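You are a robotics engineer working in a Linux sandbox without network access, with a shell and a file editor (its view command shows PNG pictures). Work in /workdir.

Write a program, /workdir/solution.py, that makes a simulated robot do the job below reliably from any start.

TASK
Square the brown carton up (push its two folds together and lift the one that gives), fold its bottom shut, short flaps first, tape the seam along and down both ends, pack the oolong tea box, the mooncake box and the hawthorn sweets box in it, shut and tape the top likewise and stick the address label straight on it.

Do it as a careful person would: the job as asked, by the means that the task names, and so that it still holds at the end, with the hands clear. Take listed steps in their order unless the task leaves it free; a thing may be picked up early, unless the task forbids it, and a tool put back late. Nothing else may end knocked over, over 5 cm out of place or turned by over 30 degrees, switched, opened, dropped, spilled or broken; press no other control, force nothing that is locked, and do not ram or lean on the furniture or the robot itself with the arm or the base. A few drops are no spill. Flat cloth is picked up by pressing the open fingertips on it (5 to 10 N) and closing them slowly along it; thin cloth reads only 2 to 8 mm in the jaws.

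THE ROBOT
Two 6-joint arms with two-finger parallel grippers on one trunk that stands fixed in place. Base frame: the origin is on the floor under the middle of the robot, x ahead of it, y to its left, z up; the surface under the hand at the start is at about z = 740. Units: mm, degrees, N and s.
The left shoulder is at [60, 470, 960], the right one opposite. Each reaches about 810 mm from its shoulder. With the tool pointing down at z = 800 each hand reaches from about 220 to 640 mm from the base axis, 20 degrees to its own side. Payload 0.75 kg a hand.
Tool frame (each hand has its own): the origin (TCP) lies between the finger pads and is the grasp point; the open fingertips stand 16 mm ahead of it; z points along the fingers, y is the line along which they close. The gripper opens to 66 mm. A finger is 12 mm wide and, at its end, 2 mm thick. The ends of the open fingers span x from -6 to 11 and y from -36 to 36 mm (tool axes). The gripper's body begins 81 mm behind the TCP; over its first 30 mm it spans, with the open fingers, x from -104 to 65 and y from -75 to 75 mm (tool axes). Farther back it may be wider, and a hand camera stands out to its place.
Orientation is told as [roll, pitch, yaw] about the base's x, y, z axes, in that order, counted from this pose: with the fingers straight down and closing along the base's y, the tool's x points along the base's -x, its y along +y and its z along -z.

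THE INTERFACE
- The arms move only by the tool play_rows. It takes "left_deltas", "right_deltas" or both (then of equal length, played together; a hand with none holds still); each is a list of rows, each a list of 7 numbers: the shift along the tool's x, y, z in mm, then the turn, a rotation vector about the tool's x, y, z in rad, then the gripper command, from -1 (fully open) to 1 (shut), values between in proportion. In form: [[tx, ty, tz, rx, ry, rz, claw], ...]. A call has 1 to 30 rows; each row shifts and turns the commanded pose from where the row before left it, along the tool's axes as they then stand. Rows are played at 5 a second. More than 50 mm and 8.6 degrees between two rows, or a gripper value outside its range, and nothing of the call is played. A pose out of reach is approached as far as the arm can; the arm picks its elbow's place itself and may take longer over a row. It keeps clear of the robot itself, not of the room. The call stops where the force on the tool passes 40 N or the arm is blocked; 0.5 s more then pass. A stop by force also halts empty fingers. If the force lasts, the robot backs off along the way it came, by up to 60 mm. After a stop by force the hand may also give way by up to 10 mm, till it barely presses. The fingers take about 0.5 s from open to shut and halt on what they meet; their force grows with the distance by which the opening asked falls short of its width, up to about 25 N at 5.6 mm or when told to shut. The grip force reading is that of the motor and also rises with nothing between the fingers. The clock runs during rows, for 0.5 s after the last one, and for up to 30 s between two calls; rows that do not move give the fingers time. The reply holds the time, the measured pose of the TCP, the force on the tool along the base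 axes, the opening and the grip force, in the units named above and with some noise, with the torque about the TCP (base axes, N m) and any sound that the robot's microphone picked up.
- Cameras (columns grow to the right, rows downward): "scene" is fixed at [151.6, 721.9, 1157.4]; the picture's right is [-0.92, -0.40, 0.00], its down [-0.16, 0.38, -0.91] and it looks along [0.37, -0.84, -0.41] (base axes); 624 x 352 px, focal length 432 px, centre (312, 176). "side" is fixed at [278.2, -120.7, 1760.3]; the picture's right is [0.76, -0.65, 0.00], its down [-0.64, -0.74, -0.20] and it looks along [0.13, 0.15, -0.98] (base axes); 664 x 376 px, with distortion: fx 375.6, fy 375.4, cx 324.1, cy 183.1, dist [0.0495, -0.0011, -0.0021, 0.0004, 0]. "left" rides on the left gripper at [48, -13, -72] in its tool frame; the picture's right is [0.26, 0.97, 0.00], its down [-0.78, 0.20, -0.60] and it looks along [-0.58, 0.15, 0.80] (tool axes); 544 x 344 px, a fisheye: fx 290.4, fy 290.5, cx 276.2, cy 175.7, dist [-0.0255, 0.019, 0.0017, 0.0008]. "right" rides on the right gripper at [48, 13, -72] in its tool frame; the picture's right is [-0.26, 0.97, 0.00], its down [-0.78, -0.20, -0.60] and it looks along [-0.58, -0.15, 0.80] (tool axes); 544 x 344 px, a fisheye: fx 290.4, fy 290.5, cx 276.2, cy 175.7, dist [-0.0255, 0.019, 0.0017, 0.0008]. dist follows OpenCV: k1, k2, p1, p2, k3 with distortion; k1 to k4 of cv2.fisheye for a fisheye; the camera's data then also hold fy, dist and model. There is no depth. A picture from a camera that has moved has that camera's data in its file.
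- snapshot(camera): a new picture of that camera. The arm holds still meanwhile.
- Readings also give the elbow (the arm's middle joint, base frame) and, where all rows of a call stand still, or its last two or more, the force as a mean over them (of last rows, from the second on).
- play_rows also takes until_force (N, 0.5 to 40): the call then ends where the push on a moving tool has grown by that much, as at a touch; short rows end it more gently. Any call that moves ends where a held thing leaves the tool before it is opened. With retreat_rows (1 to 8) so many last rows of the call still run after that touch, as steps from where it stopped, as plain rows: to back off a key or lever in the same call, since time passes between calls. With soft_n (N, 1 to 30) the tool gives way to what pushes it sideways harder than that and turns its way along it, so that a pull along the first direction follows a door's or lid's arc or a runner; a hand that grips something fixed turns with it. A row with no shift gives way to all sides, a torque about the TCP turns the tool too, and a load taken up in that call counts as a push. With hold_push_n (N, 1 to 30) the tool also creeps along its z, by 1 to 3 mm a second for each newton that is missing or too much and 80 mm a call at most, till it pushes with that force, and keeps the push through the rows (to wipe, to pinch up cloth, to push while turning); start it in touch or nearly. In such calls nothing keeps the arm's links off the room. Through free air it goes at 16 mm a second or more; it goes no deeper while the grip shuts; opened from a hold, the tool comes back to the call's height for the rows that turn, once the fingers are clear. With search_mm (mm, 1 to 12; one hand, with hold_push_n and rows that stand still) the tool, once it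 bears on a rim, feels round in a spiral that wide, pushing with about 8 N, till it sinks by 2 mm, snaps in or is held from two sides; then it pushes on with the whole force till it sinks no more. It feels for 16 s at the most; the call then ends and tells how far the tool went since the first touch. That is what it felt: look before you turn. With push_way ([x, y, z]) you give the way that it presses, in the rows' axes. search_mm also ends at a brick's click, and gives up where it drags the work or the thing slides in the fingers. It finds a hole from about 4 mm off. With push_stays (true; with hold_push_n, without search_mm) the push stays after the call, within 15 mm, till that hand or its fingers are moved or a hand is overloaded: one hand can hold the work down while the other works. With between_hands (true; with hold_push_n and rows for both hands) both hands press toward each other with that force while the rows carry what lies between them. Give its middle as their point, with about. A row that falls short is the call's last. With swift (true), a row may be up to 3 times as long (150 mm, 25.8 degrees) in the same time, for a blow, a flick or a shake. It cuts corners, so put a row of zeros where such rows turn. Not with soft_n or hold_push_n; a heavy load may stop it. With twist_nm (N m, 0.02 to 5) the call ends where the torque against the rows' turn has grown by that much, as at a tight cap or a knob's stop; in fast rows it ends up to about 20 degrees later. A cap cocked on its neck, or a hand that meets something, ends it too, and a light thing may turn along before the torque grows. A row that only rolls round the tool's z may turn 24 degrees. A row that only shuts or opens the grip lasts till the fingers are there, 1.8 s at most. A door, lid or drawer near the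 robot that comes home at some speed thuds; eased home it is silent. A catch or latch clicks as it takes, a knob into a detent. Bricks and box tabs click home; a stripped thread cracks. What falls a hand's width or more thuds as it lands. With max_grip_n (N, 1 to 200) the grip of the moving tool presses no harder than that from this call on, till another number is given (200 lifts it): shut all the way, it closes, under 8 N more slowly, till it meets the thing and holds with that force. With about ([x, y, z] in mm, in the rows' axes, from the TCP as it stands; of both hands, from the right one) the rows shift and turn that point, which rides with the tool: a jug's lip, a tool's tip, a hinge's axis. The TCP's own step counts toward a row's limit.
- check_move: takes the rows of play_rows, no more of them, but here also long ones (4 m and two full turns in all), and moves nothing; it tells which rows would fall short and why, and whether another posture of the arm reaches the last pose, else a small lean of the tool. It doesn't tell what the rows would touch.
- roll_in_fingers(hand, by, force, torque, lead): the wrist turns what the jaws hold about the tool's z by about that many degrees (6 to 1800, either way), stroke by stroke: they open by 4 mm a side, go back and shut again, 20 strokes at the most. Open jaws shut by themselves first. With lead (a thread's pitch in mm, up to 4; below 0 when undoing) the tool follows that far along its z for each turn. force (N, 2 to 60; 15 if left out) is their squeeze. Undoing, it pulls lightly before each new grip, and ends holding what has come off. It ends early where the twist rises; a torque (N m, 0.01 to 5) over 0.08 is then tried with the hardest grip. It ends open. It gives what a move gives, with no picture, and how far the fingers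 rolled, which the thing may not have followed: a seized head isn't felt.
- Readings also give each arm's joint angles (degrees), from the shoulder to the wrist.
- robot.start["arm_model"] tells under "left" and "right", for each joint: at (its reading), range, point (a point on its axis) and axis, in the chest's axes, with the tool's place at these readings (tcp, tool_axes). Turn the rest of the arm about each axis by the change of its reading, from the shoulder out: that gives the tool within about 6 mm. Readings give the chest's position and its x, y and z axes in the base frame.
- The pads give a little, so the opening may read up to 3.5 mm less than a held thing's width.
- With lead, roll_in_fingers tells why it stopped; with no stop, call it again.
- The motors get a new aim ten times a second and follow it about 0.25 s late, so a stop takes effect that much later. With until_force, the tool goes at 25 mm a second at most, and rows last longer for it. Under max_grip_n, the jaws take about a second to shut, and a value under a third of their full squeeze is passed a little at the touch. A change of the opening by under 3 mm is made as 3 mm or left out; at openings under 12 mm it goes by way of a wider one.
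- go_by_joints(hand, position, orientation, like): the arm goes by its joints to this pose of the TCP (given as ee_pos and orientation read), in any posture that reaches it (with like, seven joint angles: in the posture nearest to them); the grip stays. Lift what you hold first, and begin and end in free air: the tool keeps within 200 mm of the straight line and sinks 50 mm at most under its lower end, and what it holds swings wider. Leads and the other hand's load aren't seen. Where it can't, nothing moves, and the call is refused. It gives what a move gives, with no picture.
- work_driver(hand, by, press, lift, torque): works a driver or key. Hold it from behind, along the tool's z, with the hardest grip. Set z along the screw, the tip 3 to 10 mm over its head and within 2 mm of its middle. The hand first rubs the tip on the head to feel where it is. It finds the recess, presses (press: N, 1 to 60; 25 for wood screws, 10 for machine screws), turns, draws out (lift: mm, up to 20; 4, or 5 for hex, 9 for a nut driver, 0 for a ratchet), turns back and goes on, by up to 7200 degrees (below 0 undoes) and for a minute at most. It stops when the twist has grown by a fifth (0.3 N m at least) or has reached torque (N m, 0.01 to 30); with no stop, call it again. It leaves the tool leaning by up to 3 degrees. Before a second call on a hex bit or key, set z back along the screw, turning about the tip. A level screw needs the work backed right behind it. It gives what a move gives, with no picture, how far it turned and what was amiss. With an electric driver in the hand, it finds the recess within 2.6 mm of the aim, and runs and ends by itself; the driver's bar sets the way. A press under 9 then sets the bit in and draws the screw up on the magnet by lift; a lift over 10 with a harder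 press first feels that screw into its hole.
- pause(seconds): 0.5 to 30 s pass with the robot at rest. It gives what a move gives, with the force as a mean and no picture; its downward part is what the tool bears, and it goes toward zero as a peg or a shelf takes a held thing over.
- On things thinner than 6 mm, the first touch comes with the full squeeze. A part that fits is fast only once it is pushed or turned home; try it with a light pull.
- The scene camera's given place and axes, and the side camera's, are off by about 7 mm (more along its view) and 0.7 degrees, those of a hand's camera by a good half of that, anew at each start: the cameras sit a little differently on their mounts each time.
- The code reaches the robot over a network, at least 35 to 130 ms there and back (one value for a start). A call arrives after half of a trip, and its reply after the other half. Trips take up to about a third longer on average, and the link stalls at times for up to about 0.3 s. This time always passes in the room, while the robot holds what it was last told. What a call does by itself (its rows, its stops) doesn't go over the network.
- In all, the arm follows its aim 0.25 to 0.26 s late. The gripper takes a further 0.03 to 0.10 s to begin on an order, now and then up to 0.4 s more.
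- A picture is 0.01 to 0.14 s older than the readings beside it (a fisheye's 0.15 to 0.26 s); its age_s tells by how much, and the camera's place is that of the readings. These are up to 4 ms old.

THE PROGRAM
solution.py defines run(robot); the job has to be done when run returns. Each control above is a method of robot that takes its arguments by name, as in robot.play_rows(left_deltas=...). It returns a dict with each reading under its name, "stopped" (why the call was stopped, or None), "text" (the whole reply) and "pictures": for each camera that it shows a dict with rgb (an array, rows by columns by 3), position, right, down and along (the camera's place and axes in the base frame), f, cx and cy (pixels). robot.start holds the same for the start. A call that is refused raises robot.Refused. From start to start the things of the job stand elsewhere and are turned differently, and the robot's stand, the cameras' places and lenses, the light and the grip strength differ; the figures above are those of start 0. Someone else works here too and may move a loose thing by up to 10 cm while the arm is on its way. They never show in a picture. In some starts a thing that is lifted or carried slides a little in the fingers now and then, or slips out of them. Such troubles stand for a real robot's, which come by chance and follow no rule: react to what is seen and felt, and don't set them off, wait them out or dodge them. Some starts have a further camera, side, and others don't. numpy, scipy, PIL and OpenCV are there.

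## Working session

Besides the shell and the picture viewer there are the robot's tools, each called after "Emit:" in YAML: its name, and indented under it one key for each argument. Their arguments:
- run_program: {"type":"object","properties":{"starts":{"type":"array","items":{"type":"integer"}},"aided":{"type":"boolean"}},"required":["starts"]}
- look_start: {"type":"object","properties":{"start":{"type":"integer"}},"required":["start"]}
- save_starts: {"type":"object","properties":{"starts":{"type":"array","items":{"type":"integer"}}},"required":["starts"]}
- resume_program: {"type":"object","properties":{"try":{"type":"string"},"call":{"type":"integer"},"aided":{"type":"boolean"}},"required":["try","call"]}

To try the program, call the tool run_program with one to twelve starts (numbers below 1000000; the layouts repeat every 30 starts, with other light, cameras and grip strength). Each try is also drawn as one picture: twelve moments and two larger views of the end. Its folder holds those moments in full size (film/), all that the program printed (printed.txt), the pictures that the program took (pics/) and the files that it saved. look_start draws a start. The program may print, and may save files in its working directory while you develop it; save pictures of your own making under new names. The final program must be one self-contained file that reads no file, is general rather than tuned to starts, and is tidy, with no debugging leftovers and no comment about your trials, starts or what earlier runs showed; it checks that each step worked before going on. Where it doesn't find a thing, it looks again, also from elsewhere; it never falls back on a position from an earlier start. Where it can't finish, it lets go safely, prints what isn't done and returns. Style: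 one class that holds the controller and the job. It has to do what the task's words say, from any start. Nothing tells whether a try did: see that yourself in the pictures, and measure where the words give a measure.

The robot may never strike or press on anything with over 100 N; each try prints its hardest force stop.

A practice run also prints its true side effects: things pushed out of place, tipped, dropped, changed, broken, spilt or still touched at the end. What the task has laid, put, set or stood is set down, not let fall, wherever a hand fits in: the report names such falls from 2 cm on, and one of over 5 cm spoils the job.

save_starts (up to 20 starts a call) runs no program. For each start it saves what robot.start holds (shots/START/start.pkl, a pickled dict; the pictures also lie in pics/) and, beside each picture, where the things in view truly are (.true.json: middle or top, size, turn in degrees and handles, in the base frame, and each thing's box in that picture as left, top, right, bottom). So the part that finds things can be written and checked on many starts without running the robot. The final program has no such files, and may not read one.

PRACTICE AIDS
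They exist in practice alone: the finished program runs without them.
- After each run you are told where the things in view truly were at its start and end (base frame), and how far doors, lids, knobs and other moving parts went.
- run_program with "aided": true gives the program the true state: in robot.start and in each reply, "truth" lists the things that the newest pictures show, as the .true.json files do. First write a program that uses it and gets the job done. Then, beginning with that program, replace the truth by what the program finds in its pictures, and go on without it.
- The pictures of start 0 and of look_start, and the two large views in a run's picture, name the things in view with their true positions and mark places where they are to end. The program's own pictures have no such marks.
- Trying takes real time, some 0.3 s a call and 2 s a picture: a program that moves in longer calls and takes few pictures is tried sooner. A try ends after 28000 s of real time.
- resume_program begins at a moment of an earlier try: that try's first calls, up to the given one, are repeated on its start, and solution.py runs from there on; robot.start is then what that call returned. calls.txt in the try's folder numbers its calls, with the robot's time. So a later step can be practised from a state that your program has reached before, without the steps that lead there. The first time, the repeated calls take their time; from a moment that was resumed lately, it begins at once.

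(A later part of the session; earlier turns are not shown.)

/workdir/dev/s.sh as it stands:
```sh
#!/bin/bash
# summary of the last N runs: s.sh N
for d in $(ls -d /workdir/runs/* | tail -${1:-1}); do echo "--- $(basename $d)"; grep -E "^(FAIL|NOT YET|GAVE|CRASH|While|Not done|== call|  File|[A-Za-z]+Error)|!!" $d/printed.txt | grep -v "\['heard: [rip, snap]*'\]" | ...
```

Emit:
run_program:
  starts: [1,4,11,12,14,15,16,18,25,26]
  aided: true

```text
start 1: the program ran to its end; ended at 1016 s after 606 calls; force stops 0; side effects: none; picture: runs/119_start1/film.png
truly, at the start (base frame, mm): brown carton middle [458.0, 223.0, 742.0], turned -2.0 degrees; oolong tea box middle [386.0, -261.0, 760.0], turned 65.0 degrees; brown carton inside top [456.0, 179.0, 813.0], turned -2.0 degrees; mooncake box middle [628.0, -356.0, 758.0], turned 155.0 degrees; hawthorn sweets box middle [402.0, -63.0, 756.0], turned -173.0 degrees; address label middle [615.0, -217.0, 815.0], turned -74.0 degrees; brown carton left wall middle [428.0, 224.0, 748.0], turned to 2.0 degrees (shut 90.0, open 0.0); brown carton left bottom flap middle [425.0, 142.0, 748.0], turned to 0.0 degrees (shut 90.0, open 0.0); brown carton left top flap middle [430.0, 306.0, 748.0], turned to 0.0 degrees (shut 90.0, open 0.0); brown carton front bottom flap middle [455.0, 137.0, 742.0], turned to 0.0 degrees (shut 90.0, open 0.0); brown carton front top flap middle [460.0, 310.0, 742.0], turned to 0.0 degrees (shut 90.0, open 0.0); label feeder middle [640.0, -209.0, 777.0], turned -74.0 degrees; brown carton back wall middle [597.0, 219.0, 751.0], turned to 178.0 degrees (shut 90.0, open 0.0); brown carton back bottom flap middle [595.0, 133.0, 751.0], turned to 0.0 degrees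 (shut 90.0, open 0.0); brown carton back top flap middle [600.0, 306.0, 751.0], turned to 0.0 degrees (shut 90.0, open 0.0); brown carton right top flap middle [630.0, 301.0, 744.0], turned to -0.0 degrees (shut 90.0, open 0.0)
truly, at the end (base frame, mm): brown carton middle [283.0, 92.0, 792.0], turned 48.0 degrees; address label middle [344.0, 37.0, 845.0], turned -42.0 degrees; brown carton right top flap middle [382.0, 94.0, 839.0], turned to 90.0 degrees (shut 90.0, open 0.0); brown carton front top flap middle [309.0, 68.0, 843.0], turned to 90.3 degrees (shut 90.0, open 0.0); brown carton right wall middle [406.0, 121.0, 792.0], turned to 88.5 degrees (shut 90.0, open 0.0); brown carton back top flap middle [365.0, 22.0, 843.0], turned to 90.3 degrees (shut 90.0, open 0.0); red tape gun middle [487.0, 457.0, 769.0], turned -14.0 degrees; brown carton left top flap middle [293.0, -4.0, 839.0], turned to 90.0 degrees (shut 90.0, open 0.0); brown carton left wall middle [269.0, -31.0, 792.0], turned to 88.5 degrees (shut 90.0, open 0.0); brown carton back wall middle [392.0, -2.0, 792.0], turned to 91.5 degrees (shut 90.0, open 0.0); label feeder middle [640.0, -209.0, 777.0], turned -74.0 degrees
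truly, parts that move: brown carton left wall turns from 90 (shut) to 0 (open) degrees: 2 at the start, 2 to 135 on the way, 88.5 at the end; brown carton left bottom flap turns from 90 (shut) to 0 (open) degrees: 0 at the start, 0 to 143.2 on the way, 89.7 at the end; brown carton left top flap turns from 90 (shut) to 0 (open) degrees: 0 at the start, -1.6 to 141.5 on the way, 90 at the end; brown carton front bottom flap turns from 90 (shut) to 0 (open) degrees: 0 at the start, -2.4 to 90.4 on the way, 90 at the end; brown carton front top flap turns from 90 (shut) to 0 (open) degrees: 0 at the start, -108.4 to 90.4 on the way, 90.3 at the end; brown carton back wall turns from 90 (shut) to 0 (open) degrees: 178 at the start, 45 to 178 on the way, 91.5 at the end; brown carton back bottom flap turns from 90 (shut) to 0 (open) degrees: 0 at the start, -8.2 to 90.4 on the way, 90 at the end; brown carton back top flap turns from 90 (shut) to 0 (open) degrees: 0 at the start, -117.9 to 90.4 on the way, 90.3 at the end

start 4: the program ran to its end; ended at 436 s after 269 calls; force stops 0; side effects: none; picture: runs/119_start4/film.png
truly, at the start (base frame, mm): brown carton middle [424.0, 128.0, 742.0], turned -111.0 degrees; oolong tea box middle [517.0, -423.0, 760.0], turned -174.0 degrees; brown carton inside top [382.0, 144.0, 813.0], turned -111.0 degrees; mooncake box middle [345.0, -193.0, 758.0], turned 24.0 degrees; hawthorn sweets box middle [247.0, -393.0, 756.0], turned 169.0 degrees; address label middle [523.0, -270.0, 815.0], turned -83.0 degrees; brown carton left wall middle [435.0, 156.0, 748.0], turned to 2.0 degrees (shut 90.0, open 0.0); brown carton left bottom flap middle [358.0, 186.0, 748.0], turned to 0.0 degrees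 (shut 90.0, open 0.0); brown carton front bottom flap middle [343.0, 159.0, 742.0], turned to 0.0 degrees (shut 90.0, open 0.0); label feeder middle [549.0, -267.0, 777.0], turned -83.0 degrees; brown carton left top flap middle [512.0, 127.0, 748.0], turned to 0.0 degrees (shut 90.0, open 0.0); brown carton front top flap middle [505.0, 98.0, 742.0], turned to 0.0 degrees (shut 90.0, open 0.0); brown carton back wall middle [374.0, -2.0, 751.0], turned to 178.0 degrees (shut 90.0, open 0.0); brown carton back bottom flap middle [294.0, 28.0, 751.0], turned to 0.0 degrees (shut 90.0, open 0.0); brown carton right wall middle [364.0, -31.0, 744.0], turned to 2.0 degrees (shut 90.0, open 0.0); brown carton back top flap middle [455.0, -33.0, 751.0], turned to 0.0 degrees (shut 90.0, open 0.0)
truly, at the end (base frame, mm): brown carton middle [352.0, 80.0, 861.0], turned -79.0 degrees; oolong tea box middle [517.0, -423.0, 760.0], turned -174.0 degrees; brown carton inside top [422.0, 94.0, 906.0], turned -79.0 degrees; mooncake box middle [372.0, -342.0, 758.0], turned -30.0 degrees; hawthorn sweets box middle [247.0, -393.0, 756.0], turned 169.0 degrees; address label middle [523.0, -270.0, 815.0], turned -83.0 degrees; brown carton left bottom flap middle [409.0, 155.0, 911.0], turned to 85.6 degrees (shut 90.0, open 0.0); brown carton front bottom flap middle [342.0, 78.0, 946.0], turned to -16.3 degrees (shut 90.0, open 0.0); brown carton left wall middle [404.0, 191.0, 861.0], turned to 87.2 degrees (shut 90.0, open 0.0); brown carton back bottom flap middle [466.0, 95.0, 934.0], turned to 52.7 degrees (shut 90.0, open 0.0); brown carton right bottom flap middle [437.0, 26.0, 909.0], turned to 88.7 degrees (shut 90.0, open 0.0); brown carton left top flap middle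 [404.0, 190.0, 779.0], turned to 0.7 degrees (shut 90.0, open 0.0); brown carton back wall middle [494.0, 100.0, 861.0], turned to 92.8 degrees (shut 90.0, open 0.0); brown carton front top flap middle [353.0, 80.0, 775.0], turned to 1.4 degrees (shut 90.0, open 0.0); brown carton right wall middle [442.0, -10.0, 861.0], turned to 87.2 degrees (shut 90.0, open 0.0); brown carton back top flap middle [495.0, 101.0, 775.0], turned to -0.7 degrees (shut 90.0, open 0.0)
truly, parts that move: brown carton left wall turns from 90 (shut) to 0 (open) degrees: 2 at the start, 2 to 135 on the way, 87.2 at the end; brown carton left bottom flap turns from 90 (shut) to 0 (open) degrees: 0 at the start, 0 to 142.6 on the way, 85.6 at the end; brown carton front bottom flap turns from 90 (shut) to 0 (open) degrees: 0 at the start, -59.3 to 90.4 on the way, -16.3 at the end; brown carton left top flap turns from 90 (shut) to 0 (open) degrees: 0 at the start, 0 to 0.7 on the way, 0.7 at the end; brown carton front top flap turns from 90 (shut) to 0 (open) degrees: 0 at the start, -0.2 to 10 on the way, 1.4 at the end; brown carton back wall turns from 90 (shut) to 0 (open) degrees: 178 at the start, 45 to 178 on the way, 92.8 at the end; brown carton back bottom flap turns from 90 (shut) to 0 (open) degrees: 0 at the start, -9.6 to 90.4 on the way, 52.7 at the end; brown carton right wall turns from 90 (shut) to 0 (open) degrees: 2 at the start, 2 to 135 on the way, 87.2 at the end

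start 11: the program ran to its end; ended at 1016 s after 616 calls; force stops 0; side effects: parcel right is still touched; picture: runs/119_start11/film.png
truly, at the start (base frame, mm): brown carton middle [507.0, 212.0, 742.0], turned -103.0 degrees; oolong tea box middle [558.0, -117.0, 760.0], turned -166.0 degrees; brown carton inside top [464.0, 221.0, 813.0], turned -103.0 degrees; mooncake box middle [545.0, -281.0, 758.0], turned 122.0 degrees; hawthorn sweets box middle [368.0, -303.0, 756.0], turned 88.0 degrees; address label middle [650.0, -230.0, 815.0], turned -90.0 degrees; brown carton left bottom flap middle [433.0, 259.0, 748.0], turned to 0.0 degrees (shut 90.0, open 0.0); brown carton front bottom flap middle [423.0, 230.0, 742.0], turned to 0.0 degrees (shut 90.0, open 0.0); brown carton left wall middle [514.0, 241.0, 748.0], turned to 2.0 degrees (shut 90.0, open 0.0); brown carton back bottom flap middle [392.0, 94.0, 751.0], turned to 0.0 degrees (shut 90.0, open 0.0); brown carton left top flap middle [594.0, 223.0, 748.0], turned to 0.0 degrees (shut 90.0, open 0.0); brown carton front top flap middle [591.0, 193.0, 742.0], turned to 0.0 degrees (shut 90.0, open 0.0); brown carton back wall middle [477.0, 75.0, 751.0], turned to 178.0 degrees (shut 90.0, open 0.0); brown carton right bottom flap middle [390.0, 64.0, 744.0], turned to -0.0 degrees (shut 90.0, open 0.0); red tape gun middle [544.0, 434.0, 769.0], turned 10.0 degrees; brown carton back top flap middle [561.0, 56.0, 751.0], turned to 0.0 degrees (shut 90.0, open 0.0)
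truly, at the end (base frame, mm): brown carton middle [258.0, 66.0, 845.0], turned -144.0 degrees; oolong tea box middle [460.0, -393.0, 760.0], turned -150.0 degrees; mooncake box middle [545.0, -281.0, 758.0], turned 122.0 degrees; hawthorn sweets box middle [368.0, -303.0, 756.0], turned 88.0 degrees; address label middle [650.0, -230.0, 815.0], turned -90.0 degrees; brown carton back bottom flap middle [293.0, -33.0, 931.0], turned to 53.2 degrees (shut 90.0, open 0.0); brown carton left bottom flap middle [331.0, 43.0, 918.0], turned to 88.7 degrees (shut 90.0, open 0.0); brown carton front bottom flap middle [252.0, 42.0, 918.0], turned to 52.7 degrees (shut 90.0, open 0.0); brown carton back wall middle [330.0, -57.0, 868.0], turned to 92.7 degrees (shut 90.0, open 0.0); brown carton left wall middle [375.0, 62.0, 882.0], turned to 87.3 degrees (shut 90.0, open 0.0); brown carton right bottom flap middle [229.0, -34.0, 885.0], turned to 88.7 degrees (shut 90.0, open 0.0); brown carton right wall middle [214.0, -53.0, 830.0], turned to 87.3 degrees (shut 90.0, open 0.0); brown carton left top flap middle [400.0, 62.0, 803.0], turned to 0.1 degrees (shut 90.0, open 0.0); brown carton back top flap middle [356.0, -56.0, 785.0], turned to 0.7 degrees (shut 90.0, open 0.0); brown carton front top flap middle [285.0, 65.0, 762.0], turned to 0.6 degrees (shut 90.0, open 0.0); brown carton right top flap middle [239.0, -53.0, 752.0], turned to 0.1 degrees (shut 90.0, open 0.0)
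truly, parts that move: brown carton left bottom flap turns from 90 (shut) to 0 (open) degrees: 0 at the start, 0 to 142.7 on the way, 88.7 at the end; brown carton front bottom flap turns from 90 (shut) to 0 (open) degrees: 0 at the start, -4.1 to 90.5 on the way, 52.7 at the end; brown carton left wall turns from 90 (shut) to 0 (open) degrees: 2 at the start, 2 to 135 on the way, 87.3 at the end; brown carton back bottom flap turns from 90 (shut) to 0 (open) degrees: 0 at the start, -8.9 to 90.4 on the way, 53.2 at the end; brown carton left top flap turns from 90 (shut) to 0 (open) degrees: 0 at the start, 0 to 0.1 on the way, 0.1 at the end; brown carton front top flap turns from 90 (shut) to 0 (open) degrees: 0 at the start, -2 to 10.2 on the way, 0.6 at the end; brown carton back wall turns from 90 (shut) to 0 (open) degrees: 178 at the start, 45 to 178 on the way, 92.7 at the end; brown carton right bottom flap turns from 90 (shut) to 0 (open) degrees: -0 at the start, -0.1 to 143.5 on the way, 88.7 at the end

start 12: the program ran to its end; ended at 1127 s after 688 calls; force stops 0; side effects: none; picture: runs/119_start12/film.png
truly, at the start (base frame, mm): brown carton middle [429.0, 83.0, 742.0], turned -132.0 degrees; oolong tea box middle [506.0, -463.0, 760.0], turned 163.0 degrees; brown carton inside top [396.0, 113.0, 813.0], turned -132.0 degrees; mooncake box middle [411.0, -255.0, 758.0], turned -68.0 degrees; hawthorn sweets box middle [294.0, -324.0, 756.0], turned -78.0 degrees; address label middle [517.0, -317.0, 815.0], turned -88.0 degrees; brown carton back wall middle [336.0, -21.0, 751.0], turned to 178.0 degrees (shut 90.0, open 0.0); brown carton back bottom flap middle [271.0, 36.0, 751.0], turned to 0.0 degrees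 (shut 90.0, open 0.0); brown carton right wall middle [315.0, -44.0, 744.0], turned to 2.0 degrees (shut 90.0, open 0.0); brown carton front bottom flap middle [365.0, 140.0, 742.0], turned to 0.0 degrees (shut 90.0, open 0.0); brown carton right bottom flap middle [254.0, 11.0, 744.0], turned to -0.0 degrees (shut 90.0, open 0.0); brown carton left wall middle [449.0, 105.0, 748.0], turned to 2.0 degrees (shut 90.0, open 0.0); brown carton left bottom flap middle [388.0, 160.0, 748.0], turned to 0.0 degrees (shut 90.0, open 0.0); brown carton back top flap middle [400.0, -79.0, 751.0], turned to 0.0 degrees (shut 90.0, open 0.0); brown carton front top flap middle [493.0, 25.0, 742.0], turned to 0.0 degrees (shut 90.0, open 0.0); brown carton right top flap middle [377.0, -99.0, 744.0], turned to -0.0 degrees (shut 90.0, open 0.0)
truly, at the end (base frame, mm): brown carton middle [527.0, 578.0, 861.0], turned -118.0 degrees; oolong tea box middle [506.0, -463.0, 760.0], turned 163.0 degrees; brown carton inside top [590.0, 544.0, 906.0], turned -118.0 degrees; mooncake box middle [341.0, -441.0, 758.0], turned -151.0 degrees; hawthorn sweets box middle [294.0, -324.0, 756.0], turned -78.0 degrees; address label middle [517.0, -317.0, 815.0], turned -88.0 degrees; red tape gun middle [471.0, 320.0, 769.0], turned -2.0 degrees; label feeder middle [543.0, -316.0, 777.0], turned -88.0 degrees; brown carton right wall middle [540.0, 452.0, 861.0], turned to 88.3 degrees (shut 90.0, open 0.0); brown carton right bottom flap middle [558.0, 483.0, 909.0], turned to 88.2 degrees (shut 90.0, open 0.0); brown carton front bottom flap middle [552.0, 564.0, 934.0], turned to 53.0 degrees (shut 90.0, open 0.0); brown carton right top flap middle [540.0, 452.0, 779.0], turned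 to 0.0 degrees (shut 90.0, open 0.0); brown carton back bottom flap middle [626.0, 520.0, 934.0], turned to 53.0 degrees (shut 90.0, open 0.0)
truly, parts that move: brown carton back wall turns from 90 (shut) to 0 (open) degrees: 178 at the start, 45 to 178 on the way, 91.7 at the end; brown carton back bottom flap turns from 90 (shut) to 0 (open) degrees: 0 at the start, -11.6 to 90.3 on the way, 53 at the end; brown carton right wall turns from 90 (shut) to 0 (open) degrees: 2 at the start, 2 to 135 on the way, 88.3 at the end; brown carton front bottom flap turns from 90 (shut) to 0 (open) degrees: 0 at the start, 0 to 90.4 on the way, 53 at the end; brown carton right bottom flap turns from 90 (shut) to 0 (open) degrees: -0 at the start, -0 to 143.7 on the way, 88.2 at the end; brown carton left wall turns from 90 (shut) to 0 (open) degrees: 2 at the start, 2 to 135 on the way, 88.3 at the end; brown carton left bottom flap turns from 90 (shut) to 0 (open) degrees: 0 at the start, 0 to 143.4 on the way, 88.2 at the end; brown carton back top flap turns from 90 (shut) to 0 (open) degrees: 0 at the start, -3.3 to 2.3 on the way, 0.8 at the end

start 14: the program ran to its end; ended at 1178 s after 716 calls; force stops 0; side effects: none; picture: runs/119_start14/film.png
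truly, at the start (base frame, mm): brown carton middle [415.0, 79.0, 742.0], turned -123.0 degrees; oolong tea box middle [287.0, -456.0, 760.0], turned -83.0 degrees; brown carton inside top [377.0, 104.0, 813.0], turned -123.0 degrees; mooncake box middle [415.0, -224.0, 758.0], turned -141.0 degrees; hawthorn sweets box middle [414.0, -455.0, 756.0], turned 34.0 degrees; address label middle [576.0, -344.0, 815.0], turned -120.0 degrees; brown carton back wall middle [339.0, -38.0, 751.0], turned to 178.0 degrees (shut 90.0, open 0.0); brown carton back bottom flap middle [266.0, 9.0, 751.0], turned to 0.0 degrees (shut 90.0, open 0.0); brown carton right wall middle [322.0, -63.0, 744.0], turned to 2.0 degrees (shut 90.0, open 0.0); brown carton left wall middle [431.0, 105.0, 748.0], turned to 2.0 degrees (shut 90.0, open 0.0); brown carton front bottom flap middle [342.0, 127.0, 742.0], turned to 0.0 degrees (shut 90.0, open 0.0); brown carton right bottom flap middle [253.0, -18.0, 744.0], turned to -0.0 degrees (shut 90.0, open 0.0); brown carton back top flap middle [411.0, -85.0, 751.0], turned to 0.0 degrees (shut 90.0, open 0.0); brown carton left bottom flap middle [362.0, 150.0, 748.0], turned to 0.0 degrees (shut 90.0, open 0.0); brown carton front top flap middle [487.0, 32.0, 742.0], turned to 0.0 degrees (shut 90.0, open 0.0); brown carton right top flap middle [391.0, -108.0, 744.0], turned to -0.0 degrees (shut 90.0, open 0.0)
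truly, at the end (base frame, mm): brown carton middle [292.0, 84.0, 792.0], turned 43.0 degrees; address label middle [576.0, -344.0, 815.0], turned -120.0 degrees; brown carton right top flap middle [391.0, 78.0, 839.0], turned to 90.0 degrees (shut 90.0, open 0.0); brown carton front top flap middle [317.0, 59.0, 843.0], turned to 90.3 degrees (shut 90.0, open 0.0); brown carton right wall middle [416.0, 103.0, 792.0], turned to 89.0 degrees (shut 90.0, open 0.0); red tape gun middle [563.0, 348.0, 769.0], turned -6.0 degrees; brown carton left top flap middle [294.0, -12.0, 839.0], turned to 90.0 degrees (shut 90.0, open 0.0); label feeder middle [598.0, -357.0, 777.0], turned -120.0 degrees; brown carton left wall middle [268.0, -37.0, 792.0], turned to 89.0 degrees (shut 90.0, open 0.0); brown carton back top flap middle [368.0, 8.0, 843.0], turned to 90.3 degrees (shut 90.0, open 0.0); brown carton front bottom flap middle [317.0, 59.0, 742.0], turned to 90.0 degrees (shut 90.0, open 0.0); brown carton back wall middle [392.0, -18.0, 792.0], turned to 91.0 degrees (shut 90.0, open 0.0)
truly, parts that move: brown carton back wall turns from 90 (shut) to 0 (open) degrees: 178 at the start, 45 to 178 on the way, 91 at the end; brown carton back bottom flap turns from 90 (shut) to 0 (open) degrees: 0 at the start, -8.2 to 90.5 on the way, 90 at the end; brown carton right wall turns from 90 (shut) to 0 (open) degrees: 2 at the start, 2 to 135 on the way, 89 at the end; brown carton left wall turns from 90 (shut) to 0 (open) degrees: 2 at the start, 2 to 135 on the way, 89 at the end; brown carton front bottom flap turns from 90 (shut) to 0 (open) degrees: 0 at the start, -1.6 to 90.5 on the way, 90 at the end; brown carton right bottom flap turns from 90 (shut) to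 0 (open) degrees: -0 at the start, -0 to 143.6 on the way, 89.7 at the end; brown carton back top flap turns from 90 (shut) to 0 (open) degrees: 0 at the start, -116 to 90.4 on the way, 90.3 at the end; brown carton left bottom flap turns from 90 (shut) to 0 (open) degrees: 0 at the start, 0 to 143.2 on the way, 89.7 at the end

start 15: the program ran to its end; ended at 1008 s after 610 calls; force stops 0; side effects: none; picture: runs/119_start15/film.png
truly, at the start (base frame, mm): oolong tea box middle [338.0, -228.0, 760.0], turned -90.0 degrees; brown carton inside top [524.0, 95.0, 813.0], turned 162.0 degrees; mooncake box middle [447.0, -181.0, 758.0], turned -34.0 degrees; hawthorn sweets box middle [413.0, -371.0, 756.0], turned -69.0 degrees; address label middle [585.0, -129.0, 815.0], turned -121.0 degrees; brown carton back wall middle [377.0, 97.0, 751.0], turned to 178.0 degrees (shut 90.0, open 0.0); brown carton right wall middle [349.0, 106.0, 744.0], turned to 2.0 degrees (shut 90.0, open 0.0); brown carton back top flap middle [350.0, 15.0, 751.0], turned to 0.0 degrees (shut 90.0, open 0.0); brown carton back bottom flap middle [405.0, 179.0, 751.0], turned to 0.0 degrees (shut 90.0, open 0.0); brown carton right bottom flap middle [375.0, 185.0, 744.0], turned to -0.0 degrees (shut 90.0, open 0.0); brown carton front top flap middle [483.0, -29.0, 742.0], turned to 0.0 degrees (shut 90.0, open 0.0); brown carton left top flap middle [513.0, -35.0, 748.0], turned to 0.0 degrees (shut 90.0, open 0.0); brown carton left wall middle [539.0, 43.0, 748.0], turned to 2.0 degrees (shut 90.0, open 0.0); label feeder middle [607.0, -142.0, 777.0], turned -121.0 degrees; brown carton front bottom flap middle [537.0, 135.0, 742.0], turned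 to 0.0 degrees (shut 90.0, open 0.0); brown carton left bottom flap middle [565.0, 121.0, 748.0], turned to 0.0 degrees (shut 90.0, open 0.0)
truly, at the end (base frame, mm): brown carton middle [283.0, 102.0, 792.0], turned 47.0 degrees; address label middle [345.0, 48.0, 845.0], turned -44.0 degrees; brown carton right top flap middle [382.0, 101.0, 839.0], turned to 90.0 degrees (shut 90.0, open 0.0); brown carton front top flap middle [309.0, 77.0, 843.0], turned to 90.3 degrees (shut 90.0, open 0.0); brown carton right wall middle [406.0, 128.0, 792.0], turned to 88.7 degrees (shut 90.0, open 0.0); brown carton back top flap middle [363.0, 30.0, 843.0], turned to 90.3 degrees (shut 90.0, open 0.0); brown carton left top flap middle [290.0, 6.0, 839.0], turned to 90.0 degrees (shut 90.0, open 0.0); red tape gun middle [564.0, 361.0, 769.0], turned 20.0 degrees; brown carton left wall middle [266.0, -21.0, 792.0], turned to 88.7 degrees (shut 90.0, open 0.0); brown carton back wall middle [389.0, 5.0, 792.0], turned to 91.3 degrees (shut 90.0, open 0.0); label feeder middle [607.0, -142.0, 777.0], turned -121.0 degrees
truly, parts that move: brown carton back wall turns from 90 (shut) to 0 (open) degrees: 178 at the start, 45 to 178 on the way, 91.3 at the end; brown carton right wall turns from 90 (shut) to 0 (open) degrees: 2 at the start, 2 to 135 on the way, 88.7 at the end; brown carton back top flap turns from 90 (shut) to 0 (open) degrees: 0 at the start, -117.4 to 90.4 on the way, 90.3 at the end; brown carton back bottom flap turns from 90 (shut) to 0 (open) degrees: 0 at the start, -12.9 to 90.4 on the way, 90 at the end; brown carton right bottom flap turns from 90 (shut) to 0 (open) degrees: -0 at the start, -0.1 to 142.6 on the way, 89.7 at the end;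 brown carton front top flap turns from 90 (shut) to 0 (open) degrees: 0 at the start, -112.1 to 90.4 on the way, 90.3 at the end; brown carton left top flap turns from 90 (shut) to 0 (open) degrees: 0 at the start, 0 to 141.6 on the way, 90 at the end; brown carton left wall turns from 90 (shut) to 0 (open) degrees: 2 at the start, 2 to 135 on the way, 88.7 at the end

start 16: the program ran to its end; ended at 919 s after 564 calls; force stops 0; side effects: none; picture: runs/119_start16/film.png
truly, at the start (base frame, mm): brown carton middle [489.0, 154.0, 742.0], turned -89.0 degrees; oolong tea box middle [384.0, -142.0, 760.0], turned -139.0 degrees; brown carton inside top [445.0, 154.0, 813.0], turned -89.0 degrees; mooncake box middle [327.0, 2.0, 758.0], turned -73.0 degrees; hawthorn sweets box middle [308.0, -294.0, 756.0], turned -141.0 degrees; address label middle [420.0, -327.0, 815.0], turned -87.0 degrees; brown carton left bottom flap middle [407.0, 183.0, 748.0], turned to 0.0 degrees (shut 90.0, open 0.0); brown carton front bottom flap middle [403.0, 153.0, 742.0], turned to 0.0 degrees (shut 90.0, open 0.0); brown carton left wall middle [489.0, 184.0, 748.0], turned to 2.0 degrees (shut 90.0, open 0.0); brown carton back bottom flap middle [404.0, 13.0, 751.0], turned to 0.0 degrees (shut 90.0, open 0.0); brown carton left top flap middle [571.0, 185.0, 748.0], turned to 0.0 degrees (shut 90.0, open 0.0); red tape gun middle [437.0, 385.0, 769.0], turned 15.0 degrees; brown carton back wall middle [491.0, 14.0, 751.0], turned to 178.0 degrees (shut 90.0, open 0.0); brown carton front top flap middle [576.0, 155.0, 742.0], turned to 0.0 degrees (shut 90.0, open 0.0); label feeder middle [446.0, -326.0, 777.0], turned -87.0 degrees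; brown carton back top flap middle [577.0, 15.0, 751.0], turned to 0.0 degrees (shut 90.0, open 0.0)
truly, at the end (base frame, mm): brown carton middle [293.0, 89.0, 792.0], turned 44.0 degrees; address label middle [349.0, 24.0, 845.0], turned -47.0 degrees; label feeder middle [446.0, -326.0, 777.0], turned -87.0 degrees; brown carton right top flap middle [390.0, 83.0, 839.0], turned to 90.1 degrees (shut 90.0, open 0.0); red tape gun middle [438.0, 388.0, 769.0], turned 15.0 degrees; brown carton front top flap middle [317.0, 63.0, 843.0], turned to 90.3 degrees (shut 90.0, open 0.0); brown carton right wall middle [416.0, 108.0, 792.0], turned to 89.6 degrees (shut 90.0, open 0.0); brown carton back top flap middle [368.0, 12.0, 843.0], turned to 90.4 degrees (shut 90.0, open 0.0); brown carton left top flap middle [295.0, -8.0, 839.0], turned to 90.1 degrees (shut 90.0, open 0.0); brown carton left wall middle [269.0, -33.0, 792.0], turned to 89.6 degrees (shut 90.0, open 0.0); brown carton back wall middle [393.0, -14.0, 792.0], turned to 90.4 degrees (shut 90.0, open 0.0)
truly, parts that move: brown carton left bottom flap turns from 90 (shut) to 0 (open) degrees: 0 at the start, 0 to 143.5 on the way, 89.7 at the end; brown carton front bottom flap turns from 90 (shut) to 0 (open) degrees: 0 at the start, -0.1 to 90.6 on the way, 90 at the end; brown carton left wall turns from 90 (shut) to 0 (open) degrees: 2 at the start, 2 to 135 on the way, 89.6 at the end; brown carton back bottom flap turns from 90 (shut) to 0 (open) degrees: 0 at the start, -7 to 90.6 on the way, 90 at the end; brown carton left top flap turns from 90 (shut) to 0 (open) degrees: 0 at the start, 0 to 141.4 on the way, 90.1 at the end; brown carton back wall turns from 90 (shut) to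 0 (open) degrees: 178 at the start, 45 to 178 on the way, 90.4 at the end; brown carton front top flap turns from 90 (shut) to 0 (open) degrees: 0 at the start, -110.1 to 90.4 on the way, 90.3 at the end; brown carton back top flap turns from 90 (shut) to 0 (open) degrees: 0 at the start, -114.8 to 90.4 on the way, 90.4 at the end

start 18: the program ran to its end; ended at 691 s after 283 calls; force stops 0; side effects: none; picture: runs/119_start18/film.png
truly, at the start (base frame, mm): oolong tea box middle [414.0, -301.0, 760.0], turned -96.0 degrees; brown carton inside top [482.0, 154.0, 813.0], turned -176.0 degrees; mooncake box middle [498.0, -257.0, 758.0], turned -84.0 degrees; hawthorn sweets box middle [627.0, -378.0, 756.0], turned 139.0 degrees; address label middle [602.0, -154.0, 815.0], turned -90.0 degrees; brown carton back wall middle [345.0, 101.0, 751.0], turned to 178.0 degrees (shut 90.0, open 0.0); brown carton back top flap middle [351.0, 15.0, 751.0], turned to 0.0 degrees (shut 90.0, open 0.0); brown carton right bottom flap middle [310.0, 181.0, 744.0], turned to -0.0 degrees (shut 90.0, open 0.0); brown carton back bottom flap middle [340.0, 187.0, 751.0], turned to 0.0 degrees (shut 90.0, open 0.0); brown carton front top flap middle [490.0, 23.0, 742.0], turned to 0.0 degrees (shut 90.0, open 0.0); brown carton left wall middle [515.0, 111.0, 748.0], turned to 2.0 degrees (shut 90.0, open 0.0); brown carton front bottom flap middle [480.0, 196.0, 742.0], turned to 0.0 degrees (shut 90.0, open 0.0); brown carton left top flap middle [520.0, 29.0, 748.0], turned to 0.0 degrees (shut 90.0, open 0.0); brown carton left bottom flap middle [510.0, 194.0, 748.0], turned to 0.0 degrees (shut 90.0, open 0.0); label feeder middle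 [628.0, -154.0, 777.0], turned -90.0 degrees
truly, at the end (base frame, mm): brown carton middle [301.0, 105.0, 861.0], turned -136.0 degrees; oolong tea box middle [414.0, -301.0, 760.0], turned -96.0 degrees; brown carton inside top [351.0, 53.0, 906.0], turned -136.0 degrees; mooncake box middle [498.0, -257.0, 758.0], turned -84.0 degrees; hawthorn sweets box middle [627.0, -378.0, 756.0], turned 139.0 degrees; address label middle [602.0, -154.0, 815.0], turned -90.0 degrees; brown carton front bottom flap middle [301.0, 105.0, 948.0], turned to -0.7 degrees (shut 90.0, open 0.0); brown carton left bottom flap middle [396.0, 97.0, 910.0], turned to 86.8 degrees (shut 90.0, open 0.0); brown carton left wall middle [423.0, 121.0, 861.0], turned to 87.6 degrees (shut 90.0, open 0.0); brown carton back bottom flap middle [397.0, -4.0, 948.0], turned to -1.3 degrees (shut 90.0, open 0.0); brown carton right bottom flap middle [302.0, 4.0, 909.0], turned to 88.1 degrees (shut 90.0, open 0.0); brown carton right wall middle [275.0, -20.0, 861.0], turned to 87.6 degrees (shut 90.0, open 0.0); brown carton front top flap middle [301.0, 105.0, 775.0], turned to -0.7 degrees (shut 90.0, open 0.0); brown carton back wall middle [396.0, -3.0, 861.0], turned to 92.4 degrees (shut 90.0, open 0.0); brown carton left top flap middle [423.0, 121.0, 779.0], turned to -0.0 degrees (shut 90.0, open 0.0); brown carton right top flap middle [275.0, -20.0, 779.0], turned to 0.0 degrees (shut 90.0, open 0.0)
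truly, parts that move: brown carton back wall turns from 90 (shut) to 0 (open) degrees: 178 at the start, 45 to 178 on the way, 92.4 at the end; brown carton back top flap turns from 90 (shut) to 0 (open) degrees: 0 at the start, 0 to 3.1 on the way, 1.5 at the end; brown carton right bottom flap turns from 90 (shut) to 0 (open) degrees: -0 at the start, -0.1 to 145.4 on the way, 88.1 at the end; brown carton back bottom flap turns from 90 (shut) to 0 (open) degrees: 0 at the start, -8 to 0.6 on the way, -1.3 at the end; brown carton front top flap turns from 90 (shut) to 0 (open) degrees: 0 at the start, -0.7 to 1.3 on the way, -0.7 at the end; brown carton left wall turns from 90 (shut) to 0 (open) degrees: 2 at the start, 2 to 135 on the way, 87.6 at the end; brown carton front bottom flap turns from 90 (shut) to 0 (open) degrees: 0 at the start, -0.7 to 0 on the way, -0.7 at the end; brown carton left top flap turns from 90 (shut) to 0 (open) degrees: 0 at the start, 0 to 0 on the way, -0 at the end

start 25: the program ran to its end; ended at 955 s after 615 calls; force stops 0; side effects: mooncake box was let fall 2 cm into its place; picture: runs/119_start25/film.png
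truly, at the start (base frame, mm): brown carton middle [411.0, 148.0, 742.0], turned -80.0 degrees; oolong tea box middle [296.0, -173.0, 760.0], turned -18.0 degrees; brown carton inside top [367.0, 140.0, 813.0], turned -80.0 degrees; mooncake box middle [519.0, -315.0, 758.0], turned 9.0 degrees; hawthorn sweets box middle [381.0, -387.0, 756.0], turned 14.0 degrees; address label middle [466.0, -172.0, 815.0], turned -61.0 degrees; label feeder middle [488.0, -159.0, 777.0], turned -61.0 degrees; brown carton right bottom flap middle [360.0, -34.0, 744.0], turned to -0.0 degrees (shut 90.0, open 0.0); brown carton back bottom flap middle [351.0, -5.0, 751.0], turned to 0.0 degrees (shut 90.0, open 0.0); brown carton right wall middle [441.0, -20.0, 744.0], turned to 2.0 degrees (shut 90.0, open 0.0); brown carton back wall middle [436.0, 10.0, 751.0], turned to 178.0 degrees (shut 90.0, open 0.0); brown carton front bottom flap middle [326.0, 132.0, 742.0], turned to 0.0 degrees (shut 90.0, open 0.0); brown carton left bottom flap middle [325.0, 163.0, 748.0], turned to 0.0 degrees (shut 90.0, open 0.0); brown carton left wall middle [406.0, 177.0, 748.0], turned to 2.0 degrees (shut 90.0, open 0.0); brown carton back top flap middle [521.0, 25.0, 751.0], turned to 0.0 degrees (shut 90.0, open 0.0); brown carton left top flap middle [487.0, 192.0, 748.0], turned to 0.0 degrees (shut 90.0, open 0.0)
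truly, at the end (base frame, mm): brown carton middle [289.0, 96.0, 792.0], turned 48.0 degrees; address label middle [351.0, 39.0, 846.0], turned -42.0 degrees; brown carton right top flap middle [388.0, 98.0, 839.0], turned to 90.0 degrees (shut 90.0, open 0.0); red tape gun middle [421.0, 396.0, 769.0], turned 15.0 degrees; brown carton front top flap middle [316.0, 73.0, 843.0], turned to 90.3 degrees (shut 90.0, open 0.0); brown carton right wall middle [412.0, 125.0, 792.0], turned to 89.1 degrees (shut 90.0, open 0.0); label feeder middle [488.0, -159.0, 777.0], turned -60.0 degrees; brown carton back top flap middle [371.0, 26.0, 843.0], turned to 90.4 degrees (shut 90.0, open 0.0); brown carton left top flap middle [299.0, 0.0, 839.0], turned to 90.0 degrees (shut 90.0, open 0.0); brown carton left wall middle [276.0, -27.0, 792.0], turned to 89.1 degrees (shut 90.0, open 0.0); brown carton back wall middle [398.0, 2.0, 792.0], turned to 90.9 degrees (shut 90.0, open 0.0)
truly, parts that move: brown carton right bottom flap turns from 90 (shut) to 0 (open) degrees: -0 at the start, -0 to 143.8 on the way, 89.7 at the end; brown carton back bottom flap turns from 90 (shut) to 0 (open) degrees: 0 at the start, -12.6 to 90.4 on the way, 90 at the end; brown carton right wall turns from 90 (shut) to 0 (open) degrees: 2 at the start, 2 to 135 on the way, 89.1 at the end; brown carton back wall turns from 90 (shut) to 0 (open) degrees: 178 at the start, 45 to 178 on the way, 90.9 at the end; brown carton front bottom flap turns from 90 (shut) to 0 (open) degrees: 0 at the start, -0.6 to 90.4 on the way, 90 at the end; brown carton left bottom flap turns from 90 (shut) to 0 (open) degrees: 0 at the start, -0.1 to 142.4 on the way, 89.7 at the end; brown carton left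 wall turns from 90 (shut) to 0 (open) degrees: 2 at the start, 2 to 135 on the way, 89.1 at the end; brown carton back top flap turns from 90 (shut) to 0 (open) degrees: 0 at the start, -115.4 to 90.4 on the way, 90.4 at the end

start 26: the program ran to its end; ended at 1104 s after 689 calls; force stops 0; side effects: none; picture: runs/119_start26/film.png
truly, at the start (base frame, mm): brown carton middle [374.0, 173.0, 742.0], turned -99.0 degrees; oolong tea box middle [318.0, -155.0, 760.0], turned -88.0 degrees; brown carton inside top [330.0, 180.0, 813.0], turned -99.0 degrees; mooncake box middle [420.0, -189.0, 758.0], turned -61.0 degrees; hawthorn sweets box middle [417.0, -349.0, 756.0], turned 5.0 degrees; address label middle [585.0, -144.0, 815.0], turned -116.0 degrees; brown carton left wall middle [378.0, 203.0, 748.0], turned to 2.0 degrees (shut 90.0, open 0.0); brown carton back wall middle [351.0, 35.0, 751.0], turned to 178.0 degrees (shut 90.0, open 0.0); brown carton left bottom flap middle [297.0, 216.0, 748.0], turned to 0.0 degrees (shut 90.0, open 0.0); brown carton front bottom flap middle [288.0, 187.0, 742.0], turned to 0.0 degrees (shut 90.0, open 0.0); brown carton back bottom flap middle [266.0, 49.0, 751.0], turned to 0.0 degrees (shut 90.0, open 0.0); brown carton left top flap middle [460.0, 190.0, 748.0], turned to 0.0 degrees (shut 90.0, open 0.0); brown carton front top flap middle [459.0, 159.0, 742.0], turned to 0.0 degrees (shut 90.0, open 0.0); brown carton back top flap middle [436.0, 21.0, 751.0], turned to 0.0 degrees (shut 90.0, open 0.0); label feeder middle [608.0, -155.0, 777.0], turned -116.0 degrees
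truly, at the end (base frame, mm): brown carton middle [285.0, 96.0, 792.0], turned 46.0 degrees; address label middle [348.0, 36.0, 845.0], turned -46.0 degrees; brown carton right top flap middle [384.0, 93.0, 839.0], turned to 90.0 degrees (shut 90.0, open 0.0); brown carton front top flap middle [310.0, 71.0, 843.0], turned to 90.3 degrees (shut 90.0, open 0.0); brown carton right wall middle [408.0, 119.0, 792.0], turned to 88.6 degrees (shut 90.0, open 0.0); brown carton back top flap middle [364.0, 22.0, 843.0], turned to 90.4 degrees (shut 90.0, open 0.0); red tape gun middle [457.0, 468.0, 769.0], turned 23.0 degrees; brown carton left top flap middle [290.0, 0.0, 839.0], turned to 90.0 degrees (shut 90.0, open 0.0); brown carton left wall middle [266.0, -26.0, 792.0], turned to 88.6 degrees (shut 90.0, open 0.0); brown carton back wall middle [389.0, -3.0, 792.0], turned to 91.4 degrees (shut 90.0, open 0.0); label feeder middle [608.0, -155.0, 777.0], turned -116.0 degrees
truly, parts that move: brown carton left wall turns from 90 (shut) to 0 (open) degrees: 2 at the start, 2 to 135 on the way, 88.6 at the end; brown carton back wall turns from 90 (shut) to 0 (open) degrees: 178 at the start, 45 to 178 on the way, 91.4 at the end; brown carton left bottom flap turns from 90 (shut) to 0 (open) degrees: 0 at the start, 0 to 143.1 on the way, 89.7 at the end; brown carton front bottom flap turns from 90 (shut) to 0 (open) degrees: 0 at the start, -0.9 to 90.4 on the way, 90 at the end; brown carton back bottom flap turns from 90 (shut) to 0 (open) degrees: 0 at the start, -13.2 to 90.4 on the way, 90 at the end; brown carton left top flap turns from 90 (shut) to 0 (open) degrees: 0 at the start, 0 to 141.7 on the way, 90 at the end; brown carton front top flap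 turns from 90 (shut) to 0 (open) degrees: 0 at the start, -107.6 to 90.4 on the way, 90.3 at the end; brown carton back top flap turns from 90 (shut) to 0 (open) degrees: 0 at the start, -121.9 to 90.4 on the way, 90.4 at the end
```

```bash
cd /workdir; dev/s.sh 10 200
```

```text
--- 119_start1
[36 find things] [117 laid] [137 square carton] [152 stand it on end] [271 shut and tape bottom] [282 put tape gun back] [303 turn carton over] [326 spread top flaps] [374 pack oolong tea box] [409 pack mooncake box] [444 pack hawthorn sweets box] [546 shut and tape top] [595 stick label on] [606 put tape gun back] 
--- 119_start11
[36 find things] [97 laid] [116 square carton] [130 stand it on end] 
FAIL #194 shut and tape bottom RuntimeError('the carton is not to be seen') [('shut_flaps', 1729), ('find_standing', 1171), ('find_carton', 1165), ('insist', 813)]
NOT YET #208 shut and tape bottom
FAIL #239 shut and tape bottom RuntimeError('the carton is not to be seen') [('shut_flaps', 1729), ('find_standing', 1171), ('find_carton', 1165), ('insist', 813)]
FAIL #278 check shut and tape bottom RuntimeError('the carton is not to be seen') [('is_sealed', 1742), ('find_standing', 1171), ('find_carton', 1165), ('insist', 813)]
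FAIL #319 shut and tape bottom RuntimeError('the carton is not to be seen') [('shut_flaps', 1729), ('find_standing', 1171), ('find_carton', 1165), ('insist', 813)]
FAIL #358 check shut and tape bottom RuntimeError('the carton is not to be seen') [('is_sealed', 1742), ('find_standing', 1171), ('find_carton', 1165), ('insist', 813)]
FAIL #399 shut and tape bottom RuntimeError('the carton is not to be seen') [('shut_flaps', 1729), ('find_standing', 1171), ('find_carton', 1165), ('insist', 813)]
FAIL #438 check shut and tape bottom RuntimeError('the carton is not to be seen') [('is_sealed', 1742), ('find_standing', 1171), ('find_carton', 1165), ('insist', 813)]
FAIL #479 shut and tape bottom RuntimeError('the carton is not to be seen') [('shut_flaps', 1729), ('find_standing', 1171), ('find_carton', 1165), ('insist', 813)]
FAIL #518 check shut and tape bottom RuntimeError('the carton is not to be seen') [('is_sealed', 1742), ('find_standing', 1171), ('find_carton', 1165), ('insist', 813)]
FAIL #559 shut and tape bottom RuntimeError('the carton is not to be seen') [('shut_flaps', 1729), ('find_standing', 1171), ('find_carton', 1165), ('insist', 813)]
FAIL #598 check shut and tape bottom RuntimeError('the carton is not to be seen') [('is_sealed', 1742), ('find_standing', 1171), ('find_carton', 1165), ('insist', 813)]
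GAVE UP shut and tape bottom

--- 119_start12
[56 find things] [102 laid] [125 square carton] [140 stand it on end] 
 !!#190 ['stopped in row 13 (left hand): held thing left tool; commanded pose is now measured one']
 !!#243 ['left hand out of reach, approached as far as arm can: row 1 (row 1: arm would meet other arm; short by 5.0 mm and 1.0 degrees)']
 !!#244 ['right hand out of reach, approached as far as arm can: row 4 (row 4: arm would meet other arm; short by 5.0 mm and 1.0 degrees)']
FAIL #245 shut and tape bottom RuntimeError('the arm was stopped (out of reach)') [('seal', 1737), ('lay_tape', 1641), ('tape_near_end', 1574), ('go', 683)]
 !!#247 ['left hand out of reach, approached as far as arm can: row 1 (row 1: arm would meet other arm; short by 24.0 mm and 2.0 degrees)']
FAIL #295 check shut and tape bottom RuntimeError('the carton is not to be seen') [('is_sealed', 1742), ('find_standing', 1171), ('find_carton', 1165), ('insist', 813)]
FAIL #331 shut and tape bottom RuntimeError('the carton is not to be seen') [('shut_flaps', 1729), ('find_standing', 1171), ('find_carton', 1165), ('insist', 813)]
FAIL #370 check shut and tape bottom RuntimeError('the carton is not to be seen') [('is_sealed', 1742), ('find_standing', 1171), ('find_carton', 1165), ('insist', 813)]
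FAIL #406 shut and tape bottom RuntimeError('the carton is not to be seen') [('shut_flaps', 1729), ('find_standing', 1171), ('find_carton', 1165), ('insist', 813)]
FAIL #445 check shut and tape bottom RuntimeError('the carton is not to be seen') [('is_sealed', 1742), ('find_standing', 1171), ('find_carton', 1165), ('insist', 813)]
FAIL #481 shut and tape bottom RuntimeError('the carton is not to be seen') [('shut_flaps', 1729), ('find_standing', 1171), ('find_carton', 1165), ('insist', 813)]
FAIL #520 check shut and tape bottom RuntimeError('the carton is not to be seen') [('is_sealed', 1742), ('find_standing', 1171), ('find_carton', 1165), ('insist', 813)]
FAIL #556 shut and tape bottom RuntimeError('the carton is not to be seen') [('shut_flaps', 1729), ('find_standing', 1171), ('find_carton', 1165), ('insist', 813)]
FAIL #595 check shut and tape bottom RuntimeError('the carton is not to be seen') [('is_sealed', 1742), ('find_standing', 1171), ('find_carton', 1165), ('insist', 813)]
FAIL #631 shut and tape bottom RuntimeError('the carton is not to be seen') [('shut_flaps', 1729), ('find_standing', 1171), ('find_carton', 1165), ('insist', 813)]
FAIL #670 check shut and tape bottom RuntimeError('the carton is not to be seen') [('is_sealed', 1742), ('find_standing', 1171), ('find_carton', 1165), ('insist', 813)]
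GAVE UP shut and tape bottom

--- 119_start14
[41 find things] [82 laid] [101 square carton] [115 stand it on end] [213 shut and tape bottom] [224 put tape gun back] [247 turn carton over] [270 spread top flaps] [317 pack oolong tea box] [351 pack mooncake box] [385 pack hawthorn sweets box] 
NOT YET #516 shut and tape top
NOT YET #617 shut and tape top
NOT YET #716 shut and tape top
GAVE UP early

--- 119_start15
[46 find things] [146 laid] [167 square carton] [181 stand it on end] [281 shut and tape bottom] [292 put tape gun back] [317 turn carton over] [340 spread top flaps] [387 pack oolong tea box] [420 pack mooncake box] [453 pack hawthorn sweets box] [551 shut and tape top] [599 stick label on] [610 put tape gun back] 
--- 119_start16
[36 find things] [93 laid] [116 square carton] [130 stand it on end] [230 shut and tape bottom] [241 put tape gun back] [264 turn carton over] [287 spread top flaps] [336 pack oolong tea box] [373 pack mooncake box] [407 pack hawthorn sweets box] [507 shut and tape top] [553 stick label on] [564 put tape gun back] 
--- 119_start18
[51 find things] [93 laid] [115 square carton] [130 stand it on end] 
FAIL #175 shut and tape bottom RuntimeError('the short flaps do not stay down') [('seal', 1735), ('shut_flaps', 1720)]
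NOT YET #189 shut and tape bottom
FAIL #222 shut and tape bottom RuntimeError('the short flaps do not stay down') [('seal', 1735), ('shut_flaps', 1720)]
NOT YET #236 shut and tape bottom
FAIL #269 shut and tape bottom RuntimeError('the short flaps do not stay down') [('seal', 1735), ('shut_flaps', 1720)]
NOT YET #283 shut and tape bottom
GAVE UP early

--- 119_start25
[36 find things] [96 laid] [119 square carton] [133 stand it on end] [237 shut and tape bottom] [248 put tape gun back] [272 turn carton over] [295 spread top flaps] [342 pack oolong tea box] 
 !!#351 ["stopped in row 4 (right hand): force on tool changed by as much as was asked; commanded pose now lies on row's line, as far along as tool got"]
FAIL #352 pack mooncake box RuntimeError('the mooncake box is not in hand') [('pack_box', 1794)]
NOT YET #373 pack mooncake box
[427 pack mooncake box] [459 pack hawthorn sweets box] [556 shut and tape top] [604 stick label on] [615 put tape gun back] 
--- 119_start26
[36 find things] [90 laid] [112 square carton] [126 stand it on end] [226 shut and tape bottom] [237 put tape gun back] [261 turn carton over] [284 spread top flaps] [332 pack oolong tea box] [366 pack mooncake box] [404 pack hawthorn sweets box] 
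NOT YET #534 shut and tape top
[629 shut and tape top] [678 stick label on] [689 put tape gun back] 
--- 119_start4
[36 find things] [74 laid] [95 square carton] [111 stand it on end] 
FAIL #194 shut and tape bottom RuntimeError('the tape does not take on seam') [('seal', 1737), ('lay_tape', 1645), ('tape_seam', 1616)]
NOT YET #241 shut and tape bottom
FAIL #241 shut and tape bottom RuntimeError('the right hand does not reach [ 368. 23. 1009.]') [('shut_flaps', 1724), ('travel', 745), ('go', 682), ('move', 656)]
NOT YET #255 shut and tape bottom
FAIL #255 shut and tape bottom RuntimeError('the right hand does not reach [ 364. 29. 1016.]') [('fold_long_flaps', 1361), ('travel', 745), ('go', 682), ('move', 656)]
NOT YET #269 shut and tape bottom
GAVE UP early
```

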